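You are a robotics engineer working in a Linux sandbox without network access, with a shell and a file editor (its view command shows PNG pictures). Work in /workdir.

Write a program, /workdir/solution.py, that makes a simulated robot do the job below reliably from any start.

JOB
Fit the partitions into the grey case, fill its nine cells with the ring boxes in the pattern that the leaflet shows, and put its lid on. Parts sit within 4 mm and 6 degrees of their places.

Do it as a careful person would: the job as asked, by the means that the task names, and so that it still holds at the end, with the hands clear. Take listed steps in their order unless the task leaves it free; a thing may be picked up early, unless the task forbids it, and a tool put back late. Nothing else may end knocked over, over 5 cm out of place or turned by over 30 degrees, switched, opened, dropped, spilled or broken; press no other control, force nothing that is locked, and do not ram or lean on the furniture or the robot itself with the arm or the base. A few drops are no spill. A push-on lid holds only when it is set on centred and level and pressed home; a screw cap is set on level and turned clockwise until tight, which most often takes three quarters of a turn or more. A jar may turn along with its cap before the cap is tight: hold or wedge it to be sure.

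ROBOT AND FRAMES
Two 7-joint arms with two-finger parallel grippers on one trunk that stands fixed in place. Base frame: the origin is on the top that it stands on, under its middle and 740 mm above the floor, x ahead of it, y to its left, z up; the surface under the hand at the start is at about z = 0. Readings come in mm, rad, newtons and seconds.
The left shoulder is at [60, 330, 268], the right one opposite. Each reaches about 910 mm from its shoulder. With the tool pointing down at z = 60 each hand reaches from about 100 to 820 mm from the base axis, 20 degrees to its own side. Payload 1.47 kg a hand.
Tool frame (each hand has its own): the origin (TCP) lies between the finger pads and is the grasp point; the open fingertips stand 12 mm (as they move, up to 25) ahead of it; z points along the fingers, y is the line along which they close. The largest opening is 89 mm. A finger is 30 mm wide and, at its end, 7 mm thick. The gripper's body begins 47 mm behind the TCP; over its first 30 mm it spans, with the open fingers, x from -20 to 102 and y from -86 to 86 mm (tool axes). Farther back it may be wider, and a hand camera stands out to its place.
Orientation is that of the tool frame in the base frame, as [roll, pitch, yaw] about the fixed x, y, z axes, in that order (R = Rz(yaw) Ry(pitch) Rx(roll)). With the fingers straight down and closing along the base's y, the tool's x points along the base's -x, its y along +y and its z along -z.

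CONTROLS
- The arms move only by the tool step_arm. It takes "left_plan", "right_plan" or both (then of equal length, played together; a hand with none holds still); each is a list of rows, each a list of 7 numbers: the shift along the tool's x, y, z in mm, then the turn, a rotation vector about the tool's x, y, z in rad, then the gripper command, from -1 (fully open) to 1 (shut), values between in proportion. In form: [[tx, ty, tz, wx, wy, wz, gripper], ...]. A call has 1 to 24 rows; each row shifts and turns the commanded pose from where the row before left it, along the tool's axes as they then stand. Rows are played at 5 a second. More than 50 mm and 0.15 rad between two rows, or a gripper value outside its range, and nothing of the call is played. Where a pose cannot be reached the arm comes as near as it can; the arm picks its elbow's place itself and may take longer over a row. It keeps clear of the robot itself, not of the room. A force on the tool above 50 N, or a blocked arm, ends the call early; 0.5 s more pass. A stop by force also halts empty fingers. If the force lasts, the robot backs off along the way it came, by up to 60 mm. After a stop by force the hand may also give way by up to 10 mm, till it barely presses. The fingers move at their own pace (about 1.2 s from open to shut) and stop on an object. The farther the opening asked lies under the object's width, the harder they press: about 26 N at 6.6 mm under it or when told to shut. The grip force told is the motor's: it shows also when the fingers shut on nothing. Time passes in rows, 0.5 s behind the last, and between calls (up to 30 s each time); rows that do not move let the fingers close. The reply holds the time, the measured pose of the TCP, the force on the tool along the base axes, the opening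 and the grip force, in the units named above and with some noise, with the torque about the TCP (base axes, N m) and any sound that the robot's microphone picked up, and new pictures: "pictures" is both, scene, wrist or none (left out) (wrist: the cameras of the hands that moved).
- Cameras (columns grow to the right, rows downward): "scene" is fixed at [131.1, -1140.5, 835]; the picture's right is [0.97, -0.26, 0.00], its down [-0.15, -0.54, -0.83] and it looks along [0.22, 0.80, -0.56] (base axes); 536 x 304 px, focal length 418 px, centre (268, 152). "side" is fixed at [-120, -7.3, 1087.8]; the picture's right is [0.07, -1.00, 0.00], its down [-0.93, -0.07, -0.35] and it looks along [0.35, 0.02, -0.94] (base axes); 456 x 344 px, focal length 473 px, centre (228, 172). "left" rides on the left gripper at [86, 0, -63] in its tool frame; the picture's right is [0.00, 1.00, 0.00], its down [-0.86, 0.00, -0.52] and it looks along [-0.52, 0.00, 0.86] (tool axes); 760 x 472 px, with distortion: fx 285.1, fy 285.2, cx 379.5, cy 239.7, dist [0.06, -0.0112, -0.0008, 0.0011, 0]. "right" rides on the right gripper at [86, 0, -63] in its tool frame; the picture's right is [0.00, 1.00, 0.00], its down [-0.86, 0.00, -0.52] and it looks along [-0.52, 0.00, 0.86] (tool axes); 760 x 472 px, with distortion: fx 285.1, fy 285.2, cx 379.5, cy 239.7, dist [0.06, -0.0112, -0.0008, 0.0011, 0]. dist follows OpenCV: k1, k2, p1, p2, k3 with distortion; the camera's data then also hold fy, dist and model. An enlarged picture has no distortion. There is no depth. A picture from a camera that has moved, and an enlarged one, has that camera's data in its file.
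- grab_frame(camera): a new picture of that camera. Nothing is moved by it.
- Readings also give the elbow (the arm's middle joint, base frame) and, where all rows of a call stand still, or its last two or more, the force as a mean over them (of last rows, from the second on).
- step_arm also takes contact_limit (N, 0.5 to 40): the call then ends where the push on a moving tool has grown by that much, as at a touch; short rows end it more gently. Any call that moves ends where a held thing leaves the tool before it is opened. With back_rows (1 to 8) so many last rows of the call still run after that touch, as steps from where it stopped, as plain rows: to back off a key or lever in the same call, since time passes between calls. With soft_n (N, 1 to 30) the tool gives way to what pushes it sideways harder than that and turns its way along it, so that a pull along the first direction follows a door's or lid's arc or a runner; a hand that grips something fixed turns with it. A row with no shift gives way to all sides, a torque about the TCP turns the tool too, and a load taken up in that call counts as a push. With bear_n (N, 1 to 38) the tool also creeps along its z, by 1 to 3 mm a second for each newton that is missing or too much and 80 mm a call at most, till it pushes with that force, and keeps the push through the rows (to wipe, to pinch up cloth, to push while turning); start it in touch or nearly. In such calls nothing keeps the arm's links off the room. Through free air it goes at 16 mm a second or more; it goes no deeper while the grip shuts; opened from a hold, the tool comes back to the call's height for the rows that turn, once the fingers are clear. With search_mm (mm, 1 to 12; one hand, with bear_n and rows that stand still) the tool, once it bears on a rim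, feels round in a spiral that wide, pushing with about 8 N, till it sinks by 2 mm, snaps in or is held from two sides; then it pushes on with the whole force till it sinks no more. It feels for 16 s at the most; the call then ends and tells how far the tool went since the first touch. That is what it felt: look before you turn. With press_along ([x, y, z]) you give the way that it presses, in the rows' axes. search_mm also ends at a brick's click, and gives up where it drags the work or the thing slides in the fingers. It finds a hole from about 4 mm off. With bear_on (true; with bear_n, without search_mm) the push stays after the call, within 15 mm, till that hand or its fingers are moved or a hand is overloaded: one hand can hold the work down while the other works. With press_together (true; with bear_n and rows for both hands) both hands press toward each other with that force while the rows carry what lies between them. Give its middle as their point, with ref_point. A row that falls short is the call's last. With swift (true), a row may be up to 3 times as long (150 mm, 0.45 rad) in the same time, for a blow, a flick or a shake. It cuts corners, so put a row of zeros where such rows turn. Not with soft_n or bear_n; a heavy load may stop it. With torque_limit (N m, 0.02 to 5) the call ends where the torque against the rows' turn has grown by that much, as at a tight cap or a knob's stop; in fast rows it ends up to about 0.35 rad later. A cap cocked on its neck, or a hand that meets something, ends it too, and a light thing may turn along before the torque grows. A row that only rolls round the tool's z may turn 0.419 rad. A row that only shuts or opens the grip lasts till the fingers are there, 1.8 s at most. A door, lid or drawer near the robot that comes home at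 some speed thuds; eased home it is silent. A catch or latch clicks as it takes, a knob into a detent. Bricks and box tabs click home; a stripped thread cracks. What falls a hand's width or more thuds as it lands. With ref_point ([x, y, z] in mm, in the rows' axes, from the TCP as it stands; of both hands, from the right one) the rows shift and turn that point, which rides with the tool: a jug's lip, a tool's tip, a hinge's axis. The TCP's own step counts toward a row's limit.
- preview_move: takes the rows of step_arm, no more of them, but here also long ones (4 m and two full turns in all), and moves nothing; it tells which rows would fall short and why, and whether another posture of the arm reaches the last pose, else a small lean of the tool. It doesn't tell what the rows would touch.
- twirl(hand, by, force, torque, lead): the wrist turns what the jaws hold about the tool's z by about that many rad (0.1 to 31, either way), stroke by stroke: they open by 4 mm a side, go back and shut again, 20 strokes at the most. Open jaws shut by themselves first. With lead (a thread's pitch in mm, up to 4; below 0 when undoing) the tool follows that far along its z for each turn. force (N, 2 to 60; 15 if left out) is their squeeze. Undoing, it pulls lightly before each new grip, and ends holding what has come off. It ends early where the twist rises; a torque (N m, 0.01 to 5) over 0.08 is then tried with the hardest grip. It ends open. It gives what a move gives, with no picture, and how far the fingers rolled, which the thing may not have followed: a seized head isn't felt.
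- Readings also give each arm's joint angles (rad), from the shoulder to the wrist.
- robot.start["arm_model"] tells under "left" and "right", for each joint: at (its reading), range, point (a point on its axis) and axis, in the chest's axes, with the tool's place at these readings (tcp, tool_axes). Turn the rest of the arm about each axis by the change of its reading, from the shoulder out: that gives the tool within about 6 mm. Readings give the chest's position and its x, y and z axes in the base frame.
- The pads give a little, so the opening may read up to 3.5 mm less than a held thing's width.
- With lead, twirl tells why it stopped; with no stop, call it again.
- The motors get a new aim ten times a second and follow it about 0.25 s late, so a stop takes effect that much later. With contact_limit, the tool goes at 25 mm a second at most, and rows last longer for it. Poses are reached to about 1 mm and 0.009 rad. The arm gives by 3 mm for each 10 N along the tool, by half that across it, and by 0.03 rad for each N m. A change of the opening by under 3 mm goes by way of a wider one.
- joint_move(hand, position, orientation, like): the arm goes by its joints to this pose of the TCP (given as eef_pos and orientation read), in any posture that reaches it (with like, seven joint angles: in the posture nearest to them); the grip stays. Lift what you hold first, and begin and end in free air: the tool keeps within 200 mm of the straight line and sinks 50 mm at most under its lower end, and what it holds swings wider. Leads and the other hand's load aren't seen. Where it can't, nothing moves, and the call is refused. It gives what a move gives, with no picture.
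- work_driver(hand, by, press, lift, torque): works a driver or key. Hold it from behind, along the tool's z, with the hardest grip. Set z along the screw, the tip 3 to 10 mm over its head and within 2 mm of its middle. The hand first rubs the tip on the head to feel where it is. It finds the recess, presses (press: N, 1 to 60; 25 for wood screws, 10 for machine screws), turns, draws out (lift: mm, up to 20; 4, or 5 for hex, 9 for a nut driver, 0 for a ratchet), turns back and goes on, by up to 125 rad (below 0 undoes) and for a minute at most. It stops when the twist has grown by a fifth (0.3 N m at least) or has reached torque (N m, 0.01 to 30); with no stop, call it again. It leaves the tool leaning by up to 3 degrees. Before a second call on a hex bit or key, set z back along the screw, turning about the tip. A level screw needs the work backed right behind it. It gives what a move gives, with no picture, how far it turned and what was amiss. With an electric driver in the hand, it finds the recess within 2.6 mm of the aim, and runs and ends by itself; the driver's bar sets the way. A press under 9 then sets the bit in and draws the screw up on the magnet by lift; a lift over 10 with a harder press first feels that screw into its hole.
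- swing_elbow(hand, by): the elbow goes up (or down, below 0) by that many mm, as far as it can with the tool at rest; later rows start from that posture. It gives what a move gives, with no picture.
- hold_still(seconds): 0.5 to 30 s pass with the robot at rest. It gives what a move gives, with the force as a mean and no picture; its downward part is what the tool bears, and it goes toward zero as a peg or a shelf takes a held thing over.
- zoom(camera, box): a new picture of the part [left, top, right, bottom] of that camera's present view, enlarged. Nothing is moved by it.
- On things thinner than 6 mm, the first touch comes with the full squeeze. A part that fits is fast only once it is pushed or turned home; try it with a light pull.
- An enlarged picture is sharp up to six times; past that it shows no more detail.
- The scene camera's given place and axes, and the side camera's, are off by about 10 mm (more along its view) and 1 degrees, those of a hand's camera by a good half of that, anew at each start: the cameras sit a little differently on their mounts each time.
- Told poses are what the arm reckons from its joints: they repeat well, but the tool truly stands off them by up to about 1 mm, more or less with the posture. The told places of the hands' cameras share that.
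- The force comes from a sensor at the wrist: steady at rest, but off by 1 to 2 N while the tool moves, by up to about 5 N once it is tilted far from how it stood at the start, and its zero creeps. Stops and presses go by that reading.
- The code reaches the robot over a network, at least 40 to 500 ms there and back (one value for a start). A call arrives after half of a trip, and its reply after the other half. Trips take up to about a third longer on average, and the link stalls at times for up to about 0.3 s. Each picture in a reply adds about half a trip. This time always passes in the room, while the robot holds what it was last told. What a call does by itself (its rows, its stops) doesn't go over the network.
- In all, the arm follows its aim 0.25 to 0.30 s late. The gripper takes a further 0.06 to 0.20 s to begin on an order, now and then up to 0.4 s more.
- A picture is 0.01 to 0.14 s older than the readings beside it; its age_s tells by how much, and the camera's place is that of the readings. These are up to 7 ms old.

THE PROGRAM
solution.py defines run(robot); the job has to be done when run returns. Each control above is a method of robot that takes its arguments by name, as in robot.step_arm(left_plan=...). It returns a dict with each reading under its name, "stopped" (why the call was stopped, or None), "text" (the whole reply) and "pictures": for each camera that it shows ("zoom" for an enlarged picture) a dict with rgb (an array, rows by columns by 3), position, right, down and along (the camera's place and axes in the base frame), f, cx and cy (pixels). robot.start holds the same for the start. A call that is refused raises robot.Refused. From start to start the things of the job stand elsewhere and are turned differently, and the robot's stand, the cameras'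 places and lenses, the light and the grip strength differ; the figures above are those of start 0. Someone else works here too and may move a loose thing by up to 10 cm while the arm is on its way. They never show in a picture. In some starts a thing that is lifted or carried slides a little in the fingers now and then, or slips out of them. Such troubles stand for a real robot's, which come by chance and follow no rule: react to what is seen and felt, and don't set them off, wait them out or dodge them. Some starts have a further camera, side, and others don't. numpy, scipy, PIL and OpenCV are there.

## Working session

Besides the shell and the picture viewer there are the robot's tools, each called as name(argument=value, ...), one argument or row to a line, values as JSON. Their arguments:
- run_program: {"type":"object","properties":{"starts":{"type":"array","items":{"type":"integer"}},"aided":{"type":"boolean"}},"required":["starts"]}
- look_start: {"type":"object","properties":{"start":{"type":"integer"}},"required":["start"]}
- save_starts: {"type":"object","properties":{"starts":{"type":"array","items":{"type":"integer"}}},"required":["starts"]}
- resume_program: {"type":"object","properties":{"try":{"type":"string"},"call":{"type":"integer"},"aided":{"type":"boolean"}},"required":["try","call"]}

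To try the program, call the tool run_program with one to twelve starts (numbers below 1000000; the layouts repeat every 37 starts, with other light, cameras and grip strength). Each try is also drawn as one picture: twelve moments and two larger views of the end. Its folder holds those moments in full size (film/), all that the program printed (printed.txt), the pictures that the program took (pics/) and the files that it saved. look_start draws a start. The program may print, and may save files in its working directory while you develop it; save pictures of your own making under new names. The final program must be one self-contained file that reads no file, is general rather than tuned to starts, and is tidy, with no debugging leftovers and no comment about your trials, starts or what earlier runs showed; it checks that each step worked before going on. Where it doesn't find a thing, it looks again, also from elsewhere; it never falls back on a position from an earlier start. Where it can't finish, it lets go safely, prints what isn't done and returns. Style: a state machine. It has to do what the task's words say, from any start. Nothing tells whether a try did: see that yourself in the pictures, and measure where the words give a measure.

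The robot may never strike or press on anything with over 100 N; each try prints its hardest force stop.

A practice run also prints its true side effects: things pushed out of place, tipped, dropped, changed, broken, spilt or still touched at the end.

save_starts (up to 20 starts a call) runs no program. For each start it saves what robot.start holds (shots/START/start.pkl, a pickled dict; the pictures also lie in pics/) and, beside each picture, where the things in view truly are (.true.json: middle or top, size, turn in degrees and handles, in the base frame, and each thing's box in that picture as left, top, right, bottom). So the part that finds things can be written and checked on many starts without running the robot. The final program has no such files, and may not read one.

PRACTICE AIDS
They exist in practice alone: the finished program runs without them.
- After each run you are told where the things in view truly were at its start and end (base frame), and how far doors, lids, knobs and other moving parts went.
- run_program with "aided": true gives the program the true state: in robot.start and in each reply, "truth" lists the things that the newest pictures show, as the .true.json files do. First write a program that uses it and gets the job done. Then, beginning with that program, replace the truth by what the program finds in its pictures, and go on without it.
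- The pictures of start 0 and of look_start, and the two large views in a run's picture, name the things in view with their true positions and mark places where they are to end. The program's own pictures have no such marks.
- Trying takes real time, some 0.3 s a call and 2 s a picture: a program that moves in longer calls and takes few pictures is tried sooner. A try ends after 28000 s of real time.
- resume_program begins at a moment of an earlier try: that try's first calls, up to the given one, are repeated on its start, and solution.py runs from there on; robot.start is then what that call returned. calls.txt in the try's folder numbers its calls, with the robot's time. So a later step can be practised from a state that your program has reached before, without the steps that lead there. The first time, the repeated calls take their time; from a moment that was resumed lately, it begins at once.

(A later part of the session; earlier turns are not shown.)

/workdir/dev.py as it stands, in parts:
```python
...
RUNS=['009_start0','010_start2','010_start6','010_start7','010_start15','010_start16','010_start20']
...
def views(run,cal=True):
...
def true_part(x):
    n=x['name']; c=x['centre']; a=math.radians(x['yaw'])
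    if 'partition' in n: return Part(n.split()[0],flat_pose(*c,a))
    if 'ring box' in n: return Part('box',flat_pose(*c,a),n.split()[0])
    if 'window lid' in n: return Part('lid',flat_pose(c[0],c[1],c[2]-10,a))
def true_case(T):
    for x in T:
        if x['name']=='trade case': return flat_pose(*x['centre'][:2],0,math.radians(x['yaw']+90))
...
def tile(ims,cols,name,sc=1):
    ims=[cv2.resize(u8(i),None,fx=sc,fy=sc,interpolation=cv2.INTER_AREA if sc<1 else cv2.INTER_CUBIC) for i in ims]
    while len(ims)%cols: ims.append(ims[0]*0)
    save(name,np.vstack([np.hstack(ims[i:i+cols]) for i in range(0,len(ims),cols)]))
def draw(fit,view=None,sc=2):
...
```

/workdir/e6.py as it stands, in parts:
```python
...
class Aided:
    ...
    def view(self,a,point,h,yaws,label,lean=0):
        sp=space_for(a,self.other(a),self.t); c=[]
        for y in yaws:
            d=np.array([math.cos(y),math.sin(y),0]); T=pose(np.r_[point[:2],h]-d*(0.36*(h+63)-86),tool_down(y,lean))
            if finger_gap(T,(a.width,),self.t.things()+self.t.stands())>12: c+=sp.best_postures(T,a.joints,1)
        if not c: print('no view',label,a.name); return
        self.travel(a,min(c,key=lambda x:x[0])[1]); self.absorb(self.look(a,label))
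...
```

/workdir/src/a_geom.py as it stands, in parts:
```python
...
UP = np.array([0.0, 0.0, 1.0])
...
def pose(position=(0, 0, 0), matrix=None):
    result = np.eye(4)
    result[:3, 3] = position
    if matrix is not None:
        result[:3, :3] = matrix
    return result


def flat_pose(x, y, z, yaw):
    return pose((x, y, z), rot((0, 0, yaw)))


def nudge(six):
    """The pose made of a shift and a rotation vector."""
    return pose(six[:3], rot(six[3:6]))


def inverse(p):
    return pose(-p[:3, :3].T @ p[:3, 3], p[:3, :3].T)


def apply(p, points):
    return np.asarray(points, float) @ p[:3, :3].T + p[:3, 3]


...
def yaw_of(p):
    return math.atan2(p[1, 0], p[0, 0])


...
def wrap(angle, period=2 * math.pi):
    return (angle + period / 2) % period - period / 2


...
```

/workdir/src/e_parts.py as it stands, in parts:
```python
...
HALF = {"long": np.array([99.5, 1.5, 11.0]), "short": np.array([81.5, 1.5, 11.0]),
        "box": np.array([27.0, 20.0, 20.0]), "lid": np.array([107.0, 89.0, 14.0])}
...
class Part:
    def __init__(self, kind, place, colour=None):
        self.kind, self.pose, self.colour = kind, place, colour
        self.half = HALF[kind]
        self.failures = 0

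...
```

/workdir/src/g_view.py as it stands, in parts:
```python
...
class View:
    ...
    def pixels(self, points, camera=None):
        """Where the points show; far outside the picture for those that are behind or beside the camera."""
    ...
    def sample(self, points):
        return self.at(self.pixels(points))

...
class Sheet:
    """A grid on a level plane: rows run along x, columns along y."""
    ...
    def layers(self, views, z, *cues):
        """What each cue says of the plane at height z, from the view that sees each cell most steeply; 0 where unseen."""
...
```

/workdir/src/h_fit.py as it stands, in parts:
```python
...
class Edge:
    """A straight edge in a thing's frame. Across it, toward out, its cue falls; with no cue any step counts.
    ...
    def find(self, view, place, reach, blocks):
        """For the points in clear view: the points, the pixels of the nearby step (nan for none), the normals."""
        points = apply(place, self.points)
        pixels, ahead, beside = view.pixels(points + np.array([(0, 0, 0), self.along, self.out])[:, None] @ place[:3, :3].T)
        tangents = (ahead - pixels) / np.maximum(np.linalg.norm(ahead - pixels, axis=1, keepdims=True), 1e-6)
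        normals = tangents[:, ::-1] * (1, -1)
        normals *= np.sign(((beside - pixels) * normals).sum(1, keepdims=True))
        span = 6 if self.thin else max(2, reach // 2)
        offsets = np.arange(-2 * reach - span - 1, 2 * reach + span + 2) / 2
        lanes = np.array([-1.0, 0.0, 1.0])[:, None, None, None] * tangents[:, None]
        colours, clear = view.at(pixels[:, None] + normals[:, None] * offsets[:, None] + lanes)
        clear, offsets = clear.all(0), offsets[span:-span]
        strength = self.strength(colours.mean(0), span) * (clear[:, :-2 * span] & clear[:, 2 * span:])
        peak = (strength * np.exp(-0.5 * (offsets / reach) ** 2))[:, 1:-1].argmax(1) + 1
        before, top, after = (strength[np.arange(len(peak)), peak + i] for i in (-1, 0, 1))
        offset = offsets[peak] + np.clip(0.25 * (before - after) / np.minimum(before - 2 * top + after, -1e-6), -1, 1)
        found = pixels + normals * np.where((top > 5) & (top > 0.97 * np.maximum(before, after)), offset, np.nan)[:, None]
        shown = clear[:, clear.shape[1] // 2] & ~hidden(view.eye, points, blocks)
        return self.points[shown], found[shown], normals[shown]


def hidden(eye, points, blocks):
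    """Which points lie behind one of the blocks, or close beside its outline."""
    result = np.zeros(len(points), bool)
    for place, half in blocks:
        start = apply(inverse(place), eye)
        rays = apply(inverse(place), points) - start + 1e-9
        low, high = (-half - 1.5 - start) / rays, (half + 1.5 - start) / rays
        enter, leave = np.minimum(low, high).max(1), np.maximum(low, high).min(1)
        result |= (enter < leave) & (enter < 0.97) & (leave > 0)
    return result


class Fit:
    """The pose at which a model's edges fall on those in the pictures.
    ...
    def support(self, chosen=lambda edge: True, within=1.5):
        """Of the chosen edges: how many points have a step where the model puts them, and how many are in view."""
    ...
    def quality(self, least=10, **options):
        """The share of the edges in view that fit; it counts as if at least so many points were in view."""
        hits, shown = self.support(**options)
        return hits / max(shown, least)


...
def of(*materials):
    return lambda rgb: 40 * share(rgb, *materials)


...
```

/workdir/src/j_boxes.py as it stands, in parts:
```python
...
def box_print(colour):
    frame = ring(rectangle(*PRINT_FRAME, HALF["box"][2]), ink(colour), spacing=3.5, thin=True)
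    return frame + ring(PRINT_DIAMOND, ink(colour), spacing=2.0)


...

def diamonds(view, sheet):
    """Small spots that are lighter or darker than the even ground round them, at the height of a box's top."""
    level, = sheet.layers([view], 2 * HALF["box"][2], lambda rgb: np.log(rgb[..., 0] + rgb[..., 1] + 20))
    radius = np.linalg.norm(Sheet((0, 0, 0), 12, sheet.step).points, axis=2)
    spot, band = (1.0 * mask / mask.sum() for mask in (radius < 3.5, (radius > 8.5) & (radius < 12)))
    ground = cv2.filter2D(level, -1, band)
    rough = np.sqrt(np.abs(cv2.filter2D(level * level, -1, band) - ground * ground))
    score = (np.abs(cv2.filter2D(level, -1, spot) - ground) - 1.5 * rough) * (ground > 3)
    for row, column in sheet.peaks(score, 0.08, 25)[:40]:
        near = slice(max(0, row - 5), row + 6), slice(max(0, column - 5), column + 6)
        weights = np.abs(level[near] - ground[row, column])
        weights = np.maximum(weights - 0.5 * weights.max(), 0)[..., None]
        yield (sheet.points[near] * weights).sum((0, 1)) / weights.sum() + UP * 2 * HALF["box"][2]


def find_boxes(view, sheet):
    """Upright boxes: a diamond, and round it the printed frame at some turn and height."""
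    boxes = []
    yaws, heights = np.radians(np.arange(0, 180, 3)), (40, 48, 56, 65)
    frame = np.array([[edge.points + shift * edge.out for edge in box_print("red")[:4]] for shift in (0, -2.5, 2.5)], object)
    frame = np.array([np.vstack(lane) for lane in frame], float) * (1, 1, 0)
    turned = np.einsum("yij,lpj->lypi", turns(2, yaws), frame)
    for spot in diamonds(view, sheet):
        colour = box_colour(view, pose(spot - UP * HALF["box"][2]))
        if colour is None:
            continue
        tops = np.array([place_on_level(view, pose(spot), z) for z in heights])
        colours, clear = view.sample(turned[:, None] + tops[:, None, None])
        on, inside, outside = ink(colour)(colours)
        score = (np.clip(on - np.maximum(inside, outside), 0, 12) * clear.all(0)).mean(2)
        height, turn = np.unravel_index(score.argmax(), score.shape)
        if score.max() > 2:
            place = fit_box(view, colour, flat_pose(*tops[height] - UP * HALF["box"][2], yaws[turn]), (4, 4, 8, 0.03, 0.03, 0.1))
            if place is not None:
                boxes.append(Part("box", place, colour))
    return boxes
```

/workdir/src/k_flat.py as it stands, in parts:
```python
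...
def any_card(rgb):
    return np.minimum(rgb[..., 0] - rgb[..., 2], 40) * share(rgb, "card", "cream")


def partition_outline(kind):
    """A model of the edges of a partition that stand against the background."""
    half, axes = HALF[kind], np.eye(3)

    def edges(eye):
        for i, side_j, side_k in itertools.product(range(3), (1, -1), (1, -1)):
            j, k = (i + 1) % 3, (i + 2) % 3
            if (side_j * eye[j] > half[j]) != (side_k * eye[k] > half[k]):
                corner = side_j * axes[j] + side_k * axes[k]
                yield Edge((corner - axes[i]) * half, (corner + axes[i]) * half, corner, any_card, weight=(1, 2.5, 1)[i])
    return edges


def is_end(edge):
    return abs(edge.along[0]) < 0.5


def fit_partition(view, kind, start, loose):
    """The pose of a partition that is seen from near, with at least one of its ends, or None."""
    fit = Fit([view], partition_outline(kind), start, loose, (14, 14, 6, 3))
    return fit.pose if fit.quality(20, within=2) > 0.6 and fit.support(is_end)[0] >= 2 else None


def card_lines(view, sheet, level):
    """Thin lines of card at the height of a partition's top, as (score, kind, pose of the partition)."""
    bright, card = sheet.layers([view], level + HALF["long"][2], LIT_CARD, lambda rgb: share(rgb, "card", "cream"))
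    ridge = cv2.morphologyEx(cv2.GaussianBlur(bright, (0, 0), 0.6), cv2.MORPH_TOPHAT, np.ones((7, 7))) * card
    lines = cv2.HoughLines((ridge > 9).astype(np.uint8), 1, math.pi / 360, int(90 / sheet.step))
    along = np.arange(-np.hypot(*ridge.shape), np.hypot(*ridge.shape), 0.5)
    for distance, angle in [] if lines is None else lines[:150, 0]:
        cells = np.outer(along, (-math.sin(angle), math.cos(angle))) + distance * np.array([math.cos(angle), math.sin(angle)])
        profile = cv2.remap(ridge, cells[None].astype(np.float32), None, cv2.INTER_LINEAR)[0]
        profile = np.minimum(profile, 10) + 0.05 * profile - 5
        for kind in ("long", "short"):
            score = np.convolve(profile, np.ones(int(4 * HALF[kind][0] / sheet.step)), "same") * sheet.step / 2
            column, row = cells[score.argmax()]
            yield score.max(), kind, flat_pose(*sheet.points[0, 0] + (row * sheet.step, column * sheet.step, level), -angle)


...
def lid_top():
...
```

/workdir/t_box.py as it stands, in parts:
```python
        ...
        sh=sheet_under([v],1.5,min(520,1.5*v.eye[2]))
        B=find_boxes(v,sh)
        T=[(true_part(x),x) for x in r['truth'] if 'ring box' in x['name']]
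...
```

```bash
cd /workdir && python3 - <<'E'
s=open('src/k_flat.py').read()
a=s.index('def fit_partition'); b=s.index('def card_lines')
s=s[:a]+'''def fit_partition(view, kind, start, loose):
    """The pose of a partition that is seen from near, or None: first across, then along by its nearer end."""
    half, model = HALF[kind], partition_outline(kind)
    place = Fit([view], model, start, np.r_[0, loose[1:]], (14, 6)).pose
    eye = apply(inverse(place), view.eye)[0]
    along = np.sign(eye) * (half[0] + np.arange(-20, 20, 0.5))
    colours, clear = view.sample(apply(place, [(x, 0, half[2] * np.sign(half[0] - abs(eye))) for x in along]))
    end = along[np.cumsum((any_card(colours) - 10) * clear).argmax()]
    fit = Fit([view], model, place @ pose((end - np.sign(eye) * half[0], 0, 0)), loose, (5, 3))
    return fit.pose if fit.quality(20, within=2) > 0.6 and fit.support(is_end)[0] >= 2 else None


'''+s[b:]
open('src/k_flat.py','w').write(s)
s=open('src/j_boxes.py').read()
s=s.replace('def diamonds(view, sheet):','def diamonds(view, sheet, top):').replace(', at the height of a box\'s top.',', at the height top.').replace('sheet.layers([view], 2 * HALF["box"][2],','sheet.layers([view], top,').replace('+ UP * 2 * HALF["box"][2]\n','+ UP * top\n')
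s=s.replace('def find_boxes(view, sheet):','def find_boxes(view, sheet, level):').replace('Upright boxes: a diamond,','Upright boxes with their middle near that level: a diamond,').replace('''    boxes = []
    yaws, heights = np.radians(np.arange(0, 180, 3)), (40, 48, 56, 65)
    frame = np.array([[edge.points + shift * edge.out for edge in box_print("red")[:4]] for shift in (0, -2.5, 2.5)], object)
    frame = np.array([np.vstack(lane) for lane in frame], float) * (1, 1, 0)
''','''    boxes, top = [], level + HALF["box"][2]
    yaws, heights = np.radians(np.arange(0, 180, 3)), top + np.array([0, -7, 7, 15, 24])
    frame = np.array([np.vstack([edge.points + shift * edge.out for edge in box_print("red")[:4]])
                      for shift in (0, -2.5, 2.5)]) * (1, 1, 0)
''').replace('diamonds(view, sheet):\n        colour','diamonds(view, sheet, top):\n        colour')
open('src/j_boxes.py','w').write(s)
E
sed -i 's/find_boxes(v,sh)/find_boxes(v,sh,20)/' t_box.py
cat > t_e.py <<'E'
from dev import *
ims=[]; rng=np.random.default_rng(0); S={}
def err(tp,p):
    e=inverse(tp)@p; return [*e[:3,3],math.degrees(wrap(yaw_of(e),math.pi)),*np.degrees(e[:2,2])]
for run in RUNS:
    L=views(run); TC=None
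    for r in L: TC=true_case(r['truth']) if TC is None else TC
    for i,r in enumerate(L):
        if not r['part'] or r['label'] not in ('over','down','lifted','hover','placed','lowered','pressed'): continue
        v=r['view'](); c=[true_part(x) for x in r['truth'] if true_part(x) and str(true_part(x))==r['part']]
        if not c: continue
        tp=min(c,key=lambda p:np.linalg.norm((p.pose[:3,3]-r['tool'][:3,3])[:2])); key=(tp.kind if tp.kind in('box','lid') else 'part',r['label']); t0=time.time()
        if tp.kind=='box':
            B=[b for b in find_boxes(v,Sheet(tp.pose[:3,3]*(1,1,0),40,1.5),tp.pose[2,3]+rng.uniform(-3,5)) if b.colour==tp.colour]
            p=B[0].pose if B else None
        elif tp.kind=='lid':
            f=Fit([v],lambda e:lid_top(),tp.pose@nudge(rng.uniform(-1,1,6)*(3,2,3,.01,.03,.02)),(5,5,5,.03,.05,.03),(20,12,6,3,2)); p=f.pose
            print(run,i,r['label'],np.array(err(tp.pose,p)),'q %.2f'%f.quality(),f.support())
            if r['label'] in('hover','placed'): ims.append(draw(f,sc=1))
        else:
            if r['label'] in('lifted',): continue
            ex=tp.pose
            if r['label']=='hover': d=r['tool'][:3,0]*(1,1,0); ex=flat_pose(*ex[:3,3],math.atan2(d[1],d[0]))
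            p=fit_partition(v,tp.kind,ex@nudge(rng.uniform(-1,1,6)*(10,2,0,0,0,0.01)),(4,3,0,0,0,0.02))
        if p is None: print('miss',run,i,key); continue
        S.setdefault(key,[]).append(err(tp.pose,p)+[time.time()-t0])
        if np.abs(S[key][-1][:2]).max()>2.2: print(run,i,key,np.array(S[key][-1]))
for k,o in S.items(): o=np.array(o); print(k,len(o),'med',np.median(o,0),'max',np.abs(o).max(0))
tile(ims[:6],2,'a.png',1)
E
python3 t_e.py
```

```text
009_start0 39 ('box', 'lifted') [ 2.59  1.19 -0.96  0.77 -0.74  0.18  0.07]
009_start0 40 ('box', 'hover') [ 2.48  0.94 -1.35  0.96 -0.97  0.3   0.21]
009_start0 49 ('box', 'lifted') [ 2.38 -0.1  -1.23  0.9  -0.41  0.31  0.12]
009_start0 55 ('box', 'hover') [ 2.22  1.37 -1.38  0.6  -0.25  0.46  0.15]
009_start0 68 ('box', 'hover') [ 2.83  1.01 -1.2   0.37 -0.73  0.26  0.13]
009_start0 80 over [ 1.01  0.59  0.99 -0.25  0.24 -0.  ] q 0.97 (207, 213)
009_start0 81 down [ 1.37  0.2   1.03 -0.22  0.23 -0.01] q 0.91 (181, 200)
009_start0 82 lifted [ 1.45 -0.05  0.69 -0.22  0.25  0.07] q 0.90 (188, 210)
009_start0 83 hover [ 0.6  -0.55  1.39  0.48  0.1   0.02] q 0.88 (183, 207)
009_start0 84 lowered [ 0.67 -0.27  0.72  0.53  0.11 -0.05] q 0.94 (191, 204)
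009_start0 85 pressed [ 0.32 -0.55  0.75 -0.35  0.12 -0.07] q 0.91 (185, 204)
009_start0 86 placed [ 0.32 -0.27  0.92 -0.33  0.09 -0.06] q 0.96 (207, 216)
010_start2 34 ('box', 'lifted') [ 3.13  0.91 -1.54 -0.08 -0.94 -0.26  0.09]
010_start2 35 ('box', 'hover') [ 2.91  1.29 -1.99  0.05 -0.9  -0.36  0.19]
010_start2 49 ('box', 'lifted') [ 2.28 -0.58 -0.64  0.02 -0.16  0.19  0.09]
010_start2 64 ('box', 'lifted') [ 3.9  -0.56 -1.79 -0.17 -1.06 -0.17  0.06]
010_start2 65 ('box', 'hover') [ 3.25  1.08 -2.16  0.08 -0.88 -0.04  0.1 ]
010_start2 70 ('box', 'hover') [-2.32 -1.18 -2.19 -0.17  0.91 -0.07  0.15]
010_start2 74 ('box', 'lifted') [-2.75 -0.73 -2.42 -0.11  1.06  0.38  0.1 ]
010_start2 75 ('box', 'hover') [-3.09 -0.98 -2.05  0.06  0.76  0.24  0.09]
010_start2 77 over [ 1.33 -0.29  0.51 -0.35 -0.1   0.02] q 0.90 (216, 240)
010_start2 78 down [ 0.98 -0.55  0.49 -0.39 -0.07 -0.13] q 0.92 (181, 197)
010_start2 79 lifted [ 0.79 -0.26  0.7  -0.28 -0.11 -0.05] q 0.87 (179, 205)
010_start2 80 hover [ 0.68  0.93  0.91 -0.18 -0.23 -0.05] q 0.90 (182, 202)
010_start2 81 lowered [ 0.79  0.77  0.72 -0.05  0.09 -0.15] q 0.90 (181, 201)
010_start2 82 pressed [ 1.04  1.45  0.58 -0.08  0.07 -0.11] q 0.92 (185, 201)
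010_start2 83 placed [ 0.83  1.39  0.72 -0.01  0.1  -0.14] q 0.94 (206, 219)
010_start6 34 ('box', 'lifted') [ 2.32  1.44 -1.6   0.1  -1.01  0.11  0.09]
010_start6 35 ('box', 'hover') [ 2.45  1.38 -0.85  0.22 -1.15  0.27  0.18]
010_start6 37 ('box', 'over') [-1.09  2.32  0.69 -0.12  0.77 -0.11  0.05]
010_start6 38 ('box', 'down') [-0.77  2.39  0.74 -0.18  0.13 -0.02  0.08]
010_start6 39 ('box', 'lifted') [ 1.31  2.51 -0.98  0.4  -0.85 -0.01  0.07]
010_start6 48 ('box', 'down') [-0.85  2.2   0.57  0.07  0.11  0.42  0.06]
010_start6 50 ('box', 'hover') [ 2.59  1.13 -1.12 -0.15 -0.45  0.07  0.19]
010_start6 59 ('box', 'lifted') [-2.44 -0.61 -1.22 -0.1   0.65 -0.13  0.07]
miss 010_start7 13 ('part', 'down')
010_start7 44 ('box', 'lifted') [ 2.63  0.86 -0.68 -0.11 -0.54 -0.02  0.09]
010_start7 54 ('box', 'lifted') [-2.22 -0.48 -1.32  0.21  0.73  0.01  0.09]
miss 010_start7 63 ('box', 'down')
miss 010_start7 64 ('box', 'lifted')
miss 010_start7 65 ('box', 'hover')
010_start15 65 ('box', 'hover') [-0.01 -3.33 -1.51  0.66  0.17  1.31  0.09]
010_start15 69 ('box', 'lifted') [ 2.8   0.13 -1.78  0.12 -0.73 -0.21  0.08]
010_start15 77 over [ 0.08 -0.73  0.73 -0.03 -0.04 -0.22] q 0.96 (240, 249)
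010_start15 78 down [-0.07 -0.82  0.8  -0.03 -0.07 -0.15] q 0.90 (180, 201)
010_start15 79 lifted [-0.28 -0.89  0.73 -0.09 -0.04 -0.13] q 0.93 (242, 261)
010_start15 82 over [-0.15 -0.76  0.76 -0.11  0.01  0.16] q 0.95 (241, 254)
010_start15 83 down [ 0.15 -0.6   0.67 -0.11  0.03  0.12] q 0.89 (177, 199)
010_start15 84 lifted [ 0.15 -0.53  0.42 -0.13  0.08  0.18] q 0.86 (181, 211)
010_start15 85 hover [ 1.02 -0.79  0.3   0.05  0.1   0.26] q 0.92 (194, 211)
010_start15 86 lowered [ 0.69 -0.12  0.57  0.04  0.01  0.18] q 0.91 (187, 205)
010_start15 87 pressed [ 0.65 -0.52  0.54  0.02 -0.    0.27] q 0.89 (186, 209)
010_start15 88 placed [ 0.43 -0.2   0.72  0.06  0.    0.09] q 0.96 (243, 253)
010_start20 47 ('box', 'lifted') [ 2.37  0.21 -0.4  -0.47 -0.94 -0.07  0.14]
miss 010_start20 61 ('box', 'down')
miss 010_start20 62 ('box', 'lifted')
miss 010_start20 63 ('box', 'hover')
010_start20 68 ('box', 'hover') [ 2.25  0.34 -1.3  -0.11 -0.64 -0.18  0.11]
miss 010_start20 71 ('box', 'down')
miss 010_start20 72 ('box', 'lifted')
miss 010_start20 73 ('box', 'hover')
010_start20 75 over [-0.36 -0.34  1.35 -0.58 -0.39 -0.13] q 0.98 (216, 221)
010_start20 76 down [-0.94 -0.19  1.46 -0.52 -0.31 -0.07] q 0.87 (178, 204)
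010_start20 77 lifted [-1.09  0.34  1.44 -0.5  -0.32 -0.12] q 0.87 (189, 217)
010_start20 78 hover [-0.76  0.19  1.54 -0.53 -0.05 -0.09] q 0.86 (185, 214)
010_start20 79 lowered [-0.64 -0.37  1.26 -0.48 -0.28 -0.1 ] q 0.89 (190, 214)
010_start20 80 pressed [-0.73  0.76  0.93 -0.34 -0.29 -0.06] q 0.89 (191, 214)
010_start20 81 placed [-0.11  0.37  1.23 -0.43 -0.33 -0.11] q 0.96 (216, 226)
('part', 'over') 26 med [0.4  0.33 0.   0.15 0.   0.   0.06] max [1.04 1.52 0.   0.89 0.   0.   0.08]
('part', 'down') 25 med [ 0.49 -0.03  0.    0.1   0.    0.    0.06] max [1.08 1.39 0.   0.76 0.   0.   0.09]
('part', 'hover') 25 med [ 0.2  -0.15  0.    0.11  0.    0.    0.05] max [1.8  1.92 0.   0.8  0.   0.   0.08]
('part', 'placed') 25 med [ 0.29 -0.12  0.    0.18  0.    0.    0.06] max [1.26 1.63 0.   1.14 0.   0.   0.08]
('box', 'over') 54 med [-0.27  0.21  0.14  0.11  0.37 -0.    0.06] max [1.71 2.32 1.1  0.99 1.16 0.85 0.11]
('box', 'down') 48 med [-0.12  0.2   0.31  0.05  0.1   0.05  0.08] max [1.64 2.39 0.88 0.88 0.96 0.49 0.15]
('box', 'lifted') 47 med [ 1.23  0.13 -1.12  0.12 -0.46  0.06  0.07] max [3.9  2.51 2.57 0.96 1.06 1.18 0.17]
('box', 'hover') 45 med [ 1.25  0.19 -1.11  0.21 -0.45  0.09  0.15] max [3.25 3.33 2.19 1.04 1.15 1.31 0.23]
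('box', 'placed') 48 med [ 0.06 -0.08  0.1   0.12  0.28  0.04  0.15] max [1.42 1.7  0.87 1.04 1.11 0.59 0.27]
('lid', 'over') 5 med [ 0.08 -0.34  0.76 -0.25 -0.04 -0.    0.08] max [1.33 0.76 1.35 0.58 0.39 0.22 0.08]
('lid', 'down') 5 med [ 0.15 -0.55  0.8  -0.22 -0.07 -0.07  0.08] max [1.37 0.82 1.46 0.52 0.31 0.15 0.08]
('lid', 'lifted') 5 med [ 0.15 -0.26  0.7  -0.22 -0.04 -0.05  0.08] max [1.45 0.89 1.44 0.5  0.32 0.18 0.08]
('lid', 'hover') 4 med [ 0.64 -0.18  1.15 -0.06  0.02 -0.01  0.09] max [1.02 0.93 1.54 0.53 0.23 0.26 0.1 ]
('lid', 'lowered') 4 med [ 0.68 -0.2   0.72 -0.01  0.05 -0.07  0.08] max [0.79 0.77 1.26 0.53 0.28 0.18 0.08]
('lid', 'pressed') 4 med [ 0.48  0.12  0.66 -0.21  0.03 -0.07  0.08] max [1.04 1.45 0.93 0.35 0.29 0.27 0.09]
('lid', 'placed') 4 med [ 0.38  0.09  0.82 -0.17  0.05 -0.08  0.09] max [0.83 1.39 1.23 0.43 0.33 0.14 0.09]
```

View /workdir/tmp/a.png

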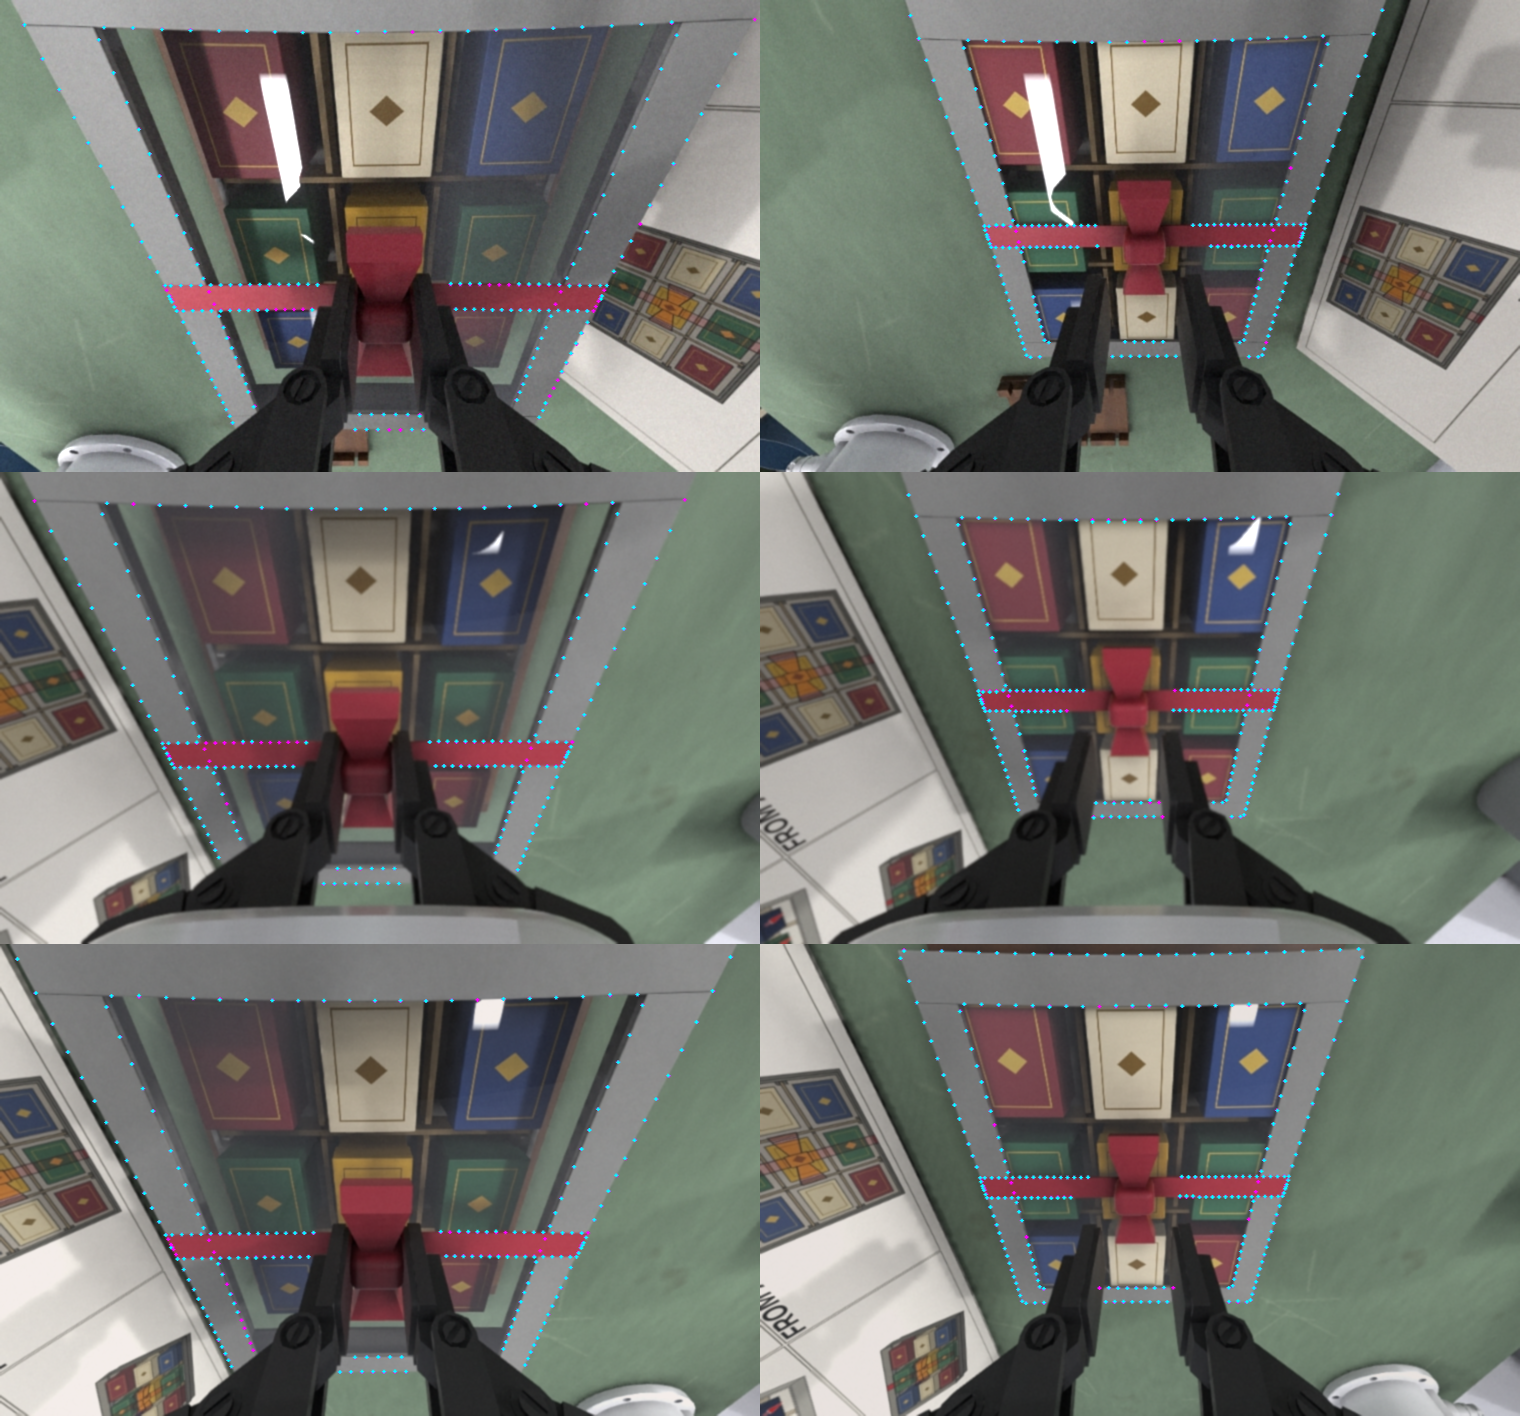

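```bash
cd /workdir && cat > t_d.py <<'E'
from dev import *
ims=[]
for a in sys.argv[1:]:
    run,i=a.split(':'); r=views(run)[int(i)]; v=r['view']()
    im=v.rgb*1.3; im[...,0]+=60*(1-v.clear); ims.append(im); print(a,r['label'],r['part'],np.degrees(math.acos(-r['tool'][2,2])))
tile(ims,2,'a.png',1)
E
python3 t_d.py 010_start7:13 010_start7:63 010_start20:61 010_start20:73 010_start2:64 010_start2:75
```

```text
010_start7:13 down long partition 0.17520930608444746
010_start7:63 down yellow ring box 14.209640295242519
010_start20:61 down red ring box 25.8978420059298
010_start20:73 hover blue ring box 26.069600245654915
010_start2:64 lifted red ring box 0.2631396674609051
010_start2:75 hover blue ring box 0.2466816667750989
```

View /workdir/tmp/a.png

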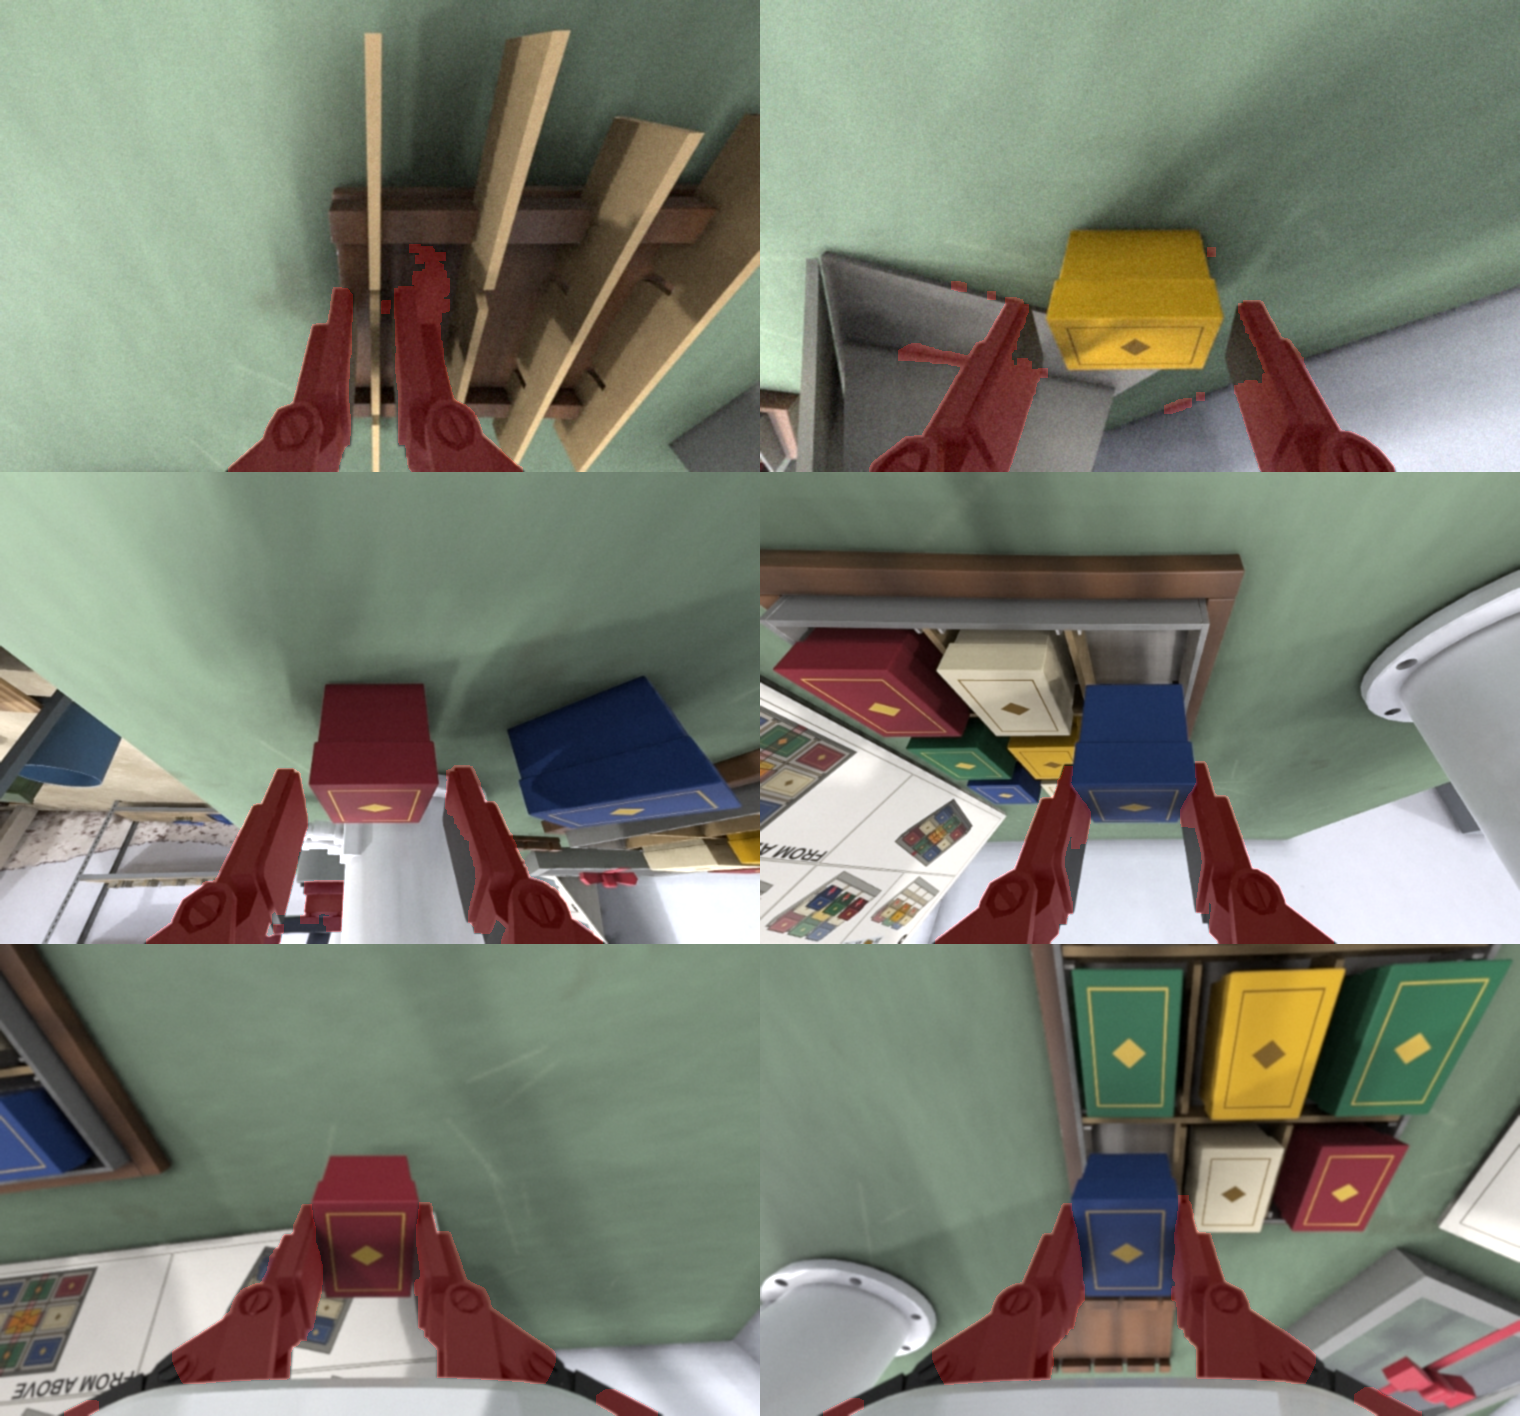

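```bash
cd /workdir && python3 - <<'E'
s=open('src/h_fit.py').read()
a=s.index("        clear, offsets = clear.all(0)"); b=s.index("def hidden")
s=s[:a]+'''        clear, offsets = clear.all(0), offsets[span:-span]
        clear = clear[:, :-2 * span] & clear[:, 2 * span:]
        strength = self.strength(colours.mean(0), span)
        peak = (strength * clear * np.exp(-0.5 * (offsets / reach) ** 2))[:, 1:-1].argmax(1) + 1
        before, top, after = (strength[np.arange(len(peak)), peak + i] for i in (-1, 0, 1))
        offset = offsets[peak] + np.clip(0.25 * (before - after) / np.minimum(before - 2 * top + after, -1e-6), -1, 1)
        found = pixels + normals * np.where((top > 5) & (top > 0.97 * np.maximum(before, after)), offset, np.nan)[:, None]
        shown = clear[:, len(offsets) // 2] & ~hidden(view.eye, points, blocks)
        return self.points[shown], found[shown], normals[shown]


'''+s[b:]
s+='''

def outline(half, cue, eye):
    """The edges of a block that stand against the background; very short ones count more."""
    edges, axes = [], np.eye(3)
    for i, side_j, side_k in itertools.product(range(3), (1, -1), (1, -1)):
        j, k = (i + 1) % 3, (i + 2) % 3
        if (side_j * eye[j] > half[j]) != (side_k * eye[k] > half[k]):
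            corner = side_j * axes[j] + side_k * axes[k]
            edges.append(Edge((corner - axes[i]) * half, (corner + axes[i]) * half, corner, cue,
                              weight=2.5 if half[i] < 2 else 1.0))
    return edges
'''
open('src/h_fit.py','w').write(s)
s=open('src/k_flat.py').read()
a=s.index('def partition_outline'); b=s.index('def is_end')
s=s[:a]+s[b:]
s=s.replace("half, model = HALF[kind], partition_outline(kind)","half = HALF[kind]\n    model = functools.partial(outline, half, any_card)")
open('src/k_flat.py','w').write(s)
E
cat > t_f.py <<'E'
from dev import *
r=views('010_start7')[13]; v=r['view'](); rng=np.random.default_rng(0)
tp=min([true_part(x) for x in r['truth'] if x['name']==r['part']],key=lambda p:np.linalg.norm((p.pose[:3,3]-r['tool'][:3,3])[:2]))
print(apply(inverse(tp.pose),v.eye))
for k in range(8):
    st=tp.pose@nudge(rng.uniform(-1,1,6)*(10,2,0,0,0,0.01)); p=fit_partition(v,'long',st,(4,3,0,0,0,0.02)); print((inverse(tp.pose)@st)[:2,3],None if p is None else (inverse(tp.pose)@p)[:2,3])
# box body size from leaned views
for run,i in (('010_start7',63),('010_start20',61),('010_start20',71),('010_start2',63),('010_start6',38)):
    r=views(run)[i]; v=r['view'](); tp=min([true_part(x) for x in r['truth'] if x['name']==r['part']],key=lambda p:np.linalg.norm((p.pose[:3,3]-r['tool'][:3,3])[:2]))
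    f=Fit([v],lambda e:box_print(tp.colour),tp.pose,(2,2,0,0,0,.02),(4,3,2)); print(f.change,f.quality())
    g=Fit([v],functools.partial(outline,HALF['box'],of(tp.colour)),f.pose,(1e-3,0,0,0,0,0),(6,))
    for vv,e,pts,px,n in g.found:
        if len(pts): print('   ',e.points[0],e.points[-1],((px-v.pixels(apply(g.pose,pts)))*n).sum(1)*np.linalg.norm(apply(g.pose,pts)-v.eye,axis=1)/285)
E
python3 t_f.py
```

```text
[-95.58   1.6   76.31]
[ 2.74 -0.92] [-0.21  1.18]
[2.13 0.92] [-0.21  1.06]
[ 7.15 -1.87] None
[-4.01 -0.31] [-0.21  1.03]
[ 2.31 -0.47] [-0.21  0.95]
[ 3.77 -0.44] [-0.21  1.06]
[-0.28  1.56] [-0.21  0.95]
[ 1.89 -0.65] [-0.21  1.04]
[-0.92  0.84  0.    0.    0.    0.  ] 0.9807692307692307
    [-24.5  20.   20. ] [24.5 20.  20. ] [-0.34 -0.34 -0.2  -0.33 -0.33 -0.56 -0.33 -0.33 -0.34 -0.34 -0.34]
    [-24.5 -20.  -20. ] [ 24.5 -20.  -20. ] [-0.72 -0.47 -0.48 -0.51 -0.24 -0.19 -0.2  -0.31 -0.51 -0.72 -0.72]
    [ 27.  -17.5  20. ] [27.  17.5 20. ] [-0.42 -0.44 -0.46 -0.48 -0.7  -0.52 -0.32 -0.34]
    [-27.  -17.5  20. ] [-27.   17.5  20. ] [-0.25 -0.26 -0.28 -0.29 -0.3  -0.31 -0.23 -0.51]
    [ 27.  -20.  -17.5] [ 27.  -20.   17.5] [-1.33 -1.31 -1.26   nan   nan -0.08  0.28  0.25]
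    [-27.  -20.  -17.5] [-27.  -20.   17.5] [-1.33 -0.76 -0.97 -0.98  0.1   0.1   0.12]
[-1.31  0.22  0.    0.    0.   -0.  ] 0.8461538461538461
    [-24.5  20.   20. ] [24.5 20.  20. ] [-0.55 -0.76 -0.63 -0.62 -0.65 -0.6  -0.52 -0.5  -0.53 -0.54 -0.6 ]
    [-24.5 -20.   20. ] [ 24.5 -20.   20. ] [-0.91 -0.95 -0.93 -0.89 -0.97 -0.92 -0.96 -1.   -1.04 -0.83 -0.86]
    [ 27.  -17.5  20. ] [27.  17.5 20. ] [-0.5  -0.5  -0.35 -0.63 -0.78 -0.47 -0.06 -0.15]
    [-27.  -17.5 -20. ] [-27.   17.5 -20. ] [-1.52 -1.34 -1.05   nan -1.44 -1.3  -1.48   nan]
    [-27.   20.  -17.5] [-27.   20.   17.5] [-1.45 -1.41 -1.43   nan   nan -0.59 -0.57 -0.24]
    [-27.  -20.  -17.5] [-27.  -20.   17.5] [  nan   nan   nan   nan -1.99 -0.76 -0.74 -0.73]
[0.12 0.27 0.   0.   0.   0.  ] 0.8461538461538461
    [-24.5  20.   20. ] [24.5 20.  20. ] [-0.09 -0.18 -0.24 -0.23 -0.19 -0.11 -0.14 -0.05 -0.02  0.02 -0.05]
    [-24.5 -20.   20. ] [ 24.5 -20.   20. ] [-0.41 -0.43 -0.44 -0.5  -0.5  -0.46 -0.43 -0.45 -0.43 -0.37 -0.48]
    [ 27.  -17.5  20. ] [27.  17.5 20. ] [-0.24 -0.37 -0.49 -0.55 -0.71 -0.81 -0.39  0.23]
    [-27.  -17.5 -20. ] [-27.   17.5 -20. ] [-0.29 -0.09 -0.08 -0.05 -0.04 -0.22 -0.21 -0.36]
    [-27.   20.  -17.5] [-27.   20.   17.5] [-0.95 -0.82 -0.72 -0.87 -1.04  0.1   0.14  0.19]
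    [-27.  -20.  -17.5] [-27.  -20.   17.5] [-1.18 -1.17 -1.03 -1.1    nan  0.04 -0.06  0.01]
[ 1.41 -1.09  0.    0.    0.    0.  ] 1.0
    [-24.5  20.   20. ] [24.5 20.  20. ] [-0.12 -0.08 -0.32]
    [-24.5 -20.   20. ] [ 24.5 -20.   20. ] [-0.09 -0.1  -0.3  -0.31 -0.53 -0.56 -0.56 -0.55 -0.33 -0.85 -0.79]
    [ 27.  -17.5  20. ] [27.  17.5 20. ] [-0.88 -0.82 -0.85 -0.36 -0.19 -0.09 -0.12 -0.37]
    [-27.  -17.5 -20. ] [-27.   17.5 -20. ] [-1.38 -1.1  -1.4  -1.38 -1.14 -1.35 -1.13   nan]
    [-27.   20.  -17.5] [-27.   20.   17.5] [-2.38 -1.27]
    [-27.  -20.  -17.5] [-27.  -20.   17.5] [-2.11 -1.76 -1.7    nan -1.42 -0.33 -0.32 -0.31]
[ 0.05  2.4   0.    0.    0.   -0.  ] 1.0
    [-24.5  20.   20. ] [24.5 20.  20. ] [-0.27 -0.09 -0.29 -0.33 -0.62 -0.61 -0.03  0.16 -0.55]
    [-24.5 -20.   20. ] [ 24.5 -20.   20. ] [ 0.09 -0.05 -0.1  -0.3  -0.39 -0.23 -0.49 -0.58 -0.41 -0.63 -0.47]
    [ 27.  -17.5  20. ] [27.  17.5 20. ] [-0.76 -0.79 -0.7  -0.68 -0.7  -0.57 -0.76 -0.8 ]
    [-27.  -17.5 -20. ] [-27.   17.5 -20. ] [-0.59 -0.35 -0.35 -0.35 -0.35 -0.35 -0.35 -0.36]
    [-27.   20.  -17.5] [-27.   20.   17.5] [-1.29 -1.24 -1.2  -1.16 -1.12  0.1  -0.1   0.  ]
    [-27.  -20.  -17.5] [-27.  -20.   17.5] [-1.05 -0.79 -0.98 -0.94   nan  0.1   0.09  0.  ]
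```

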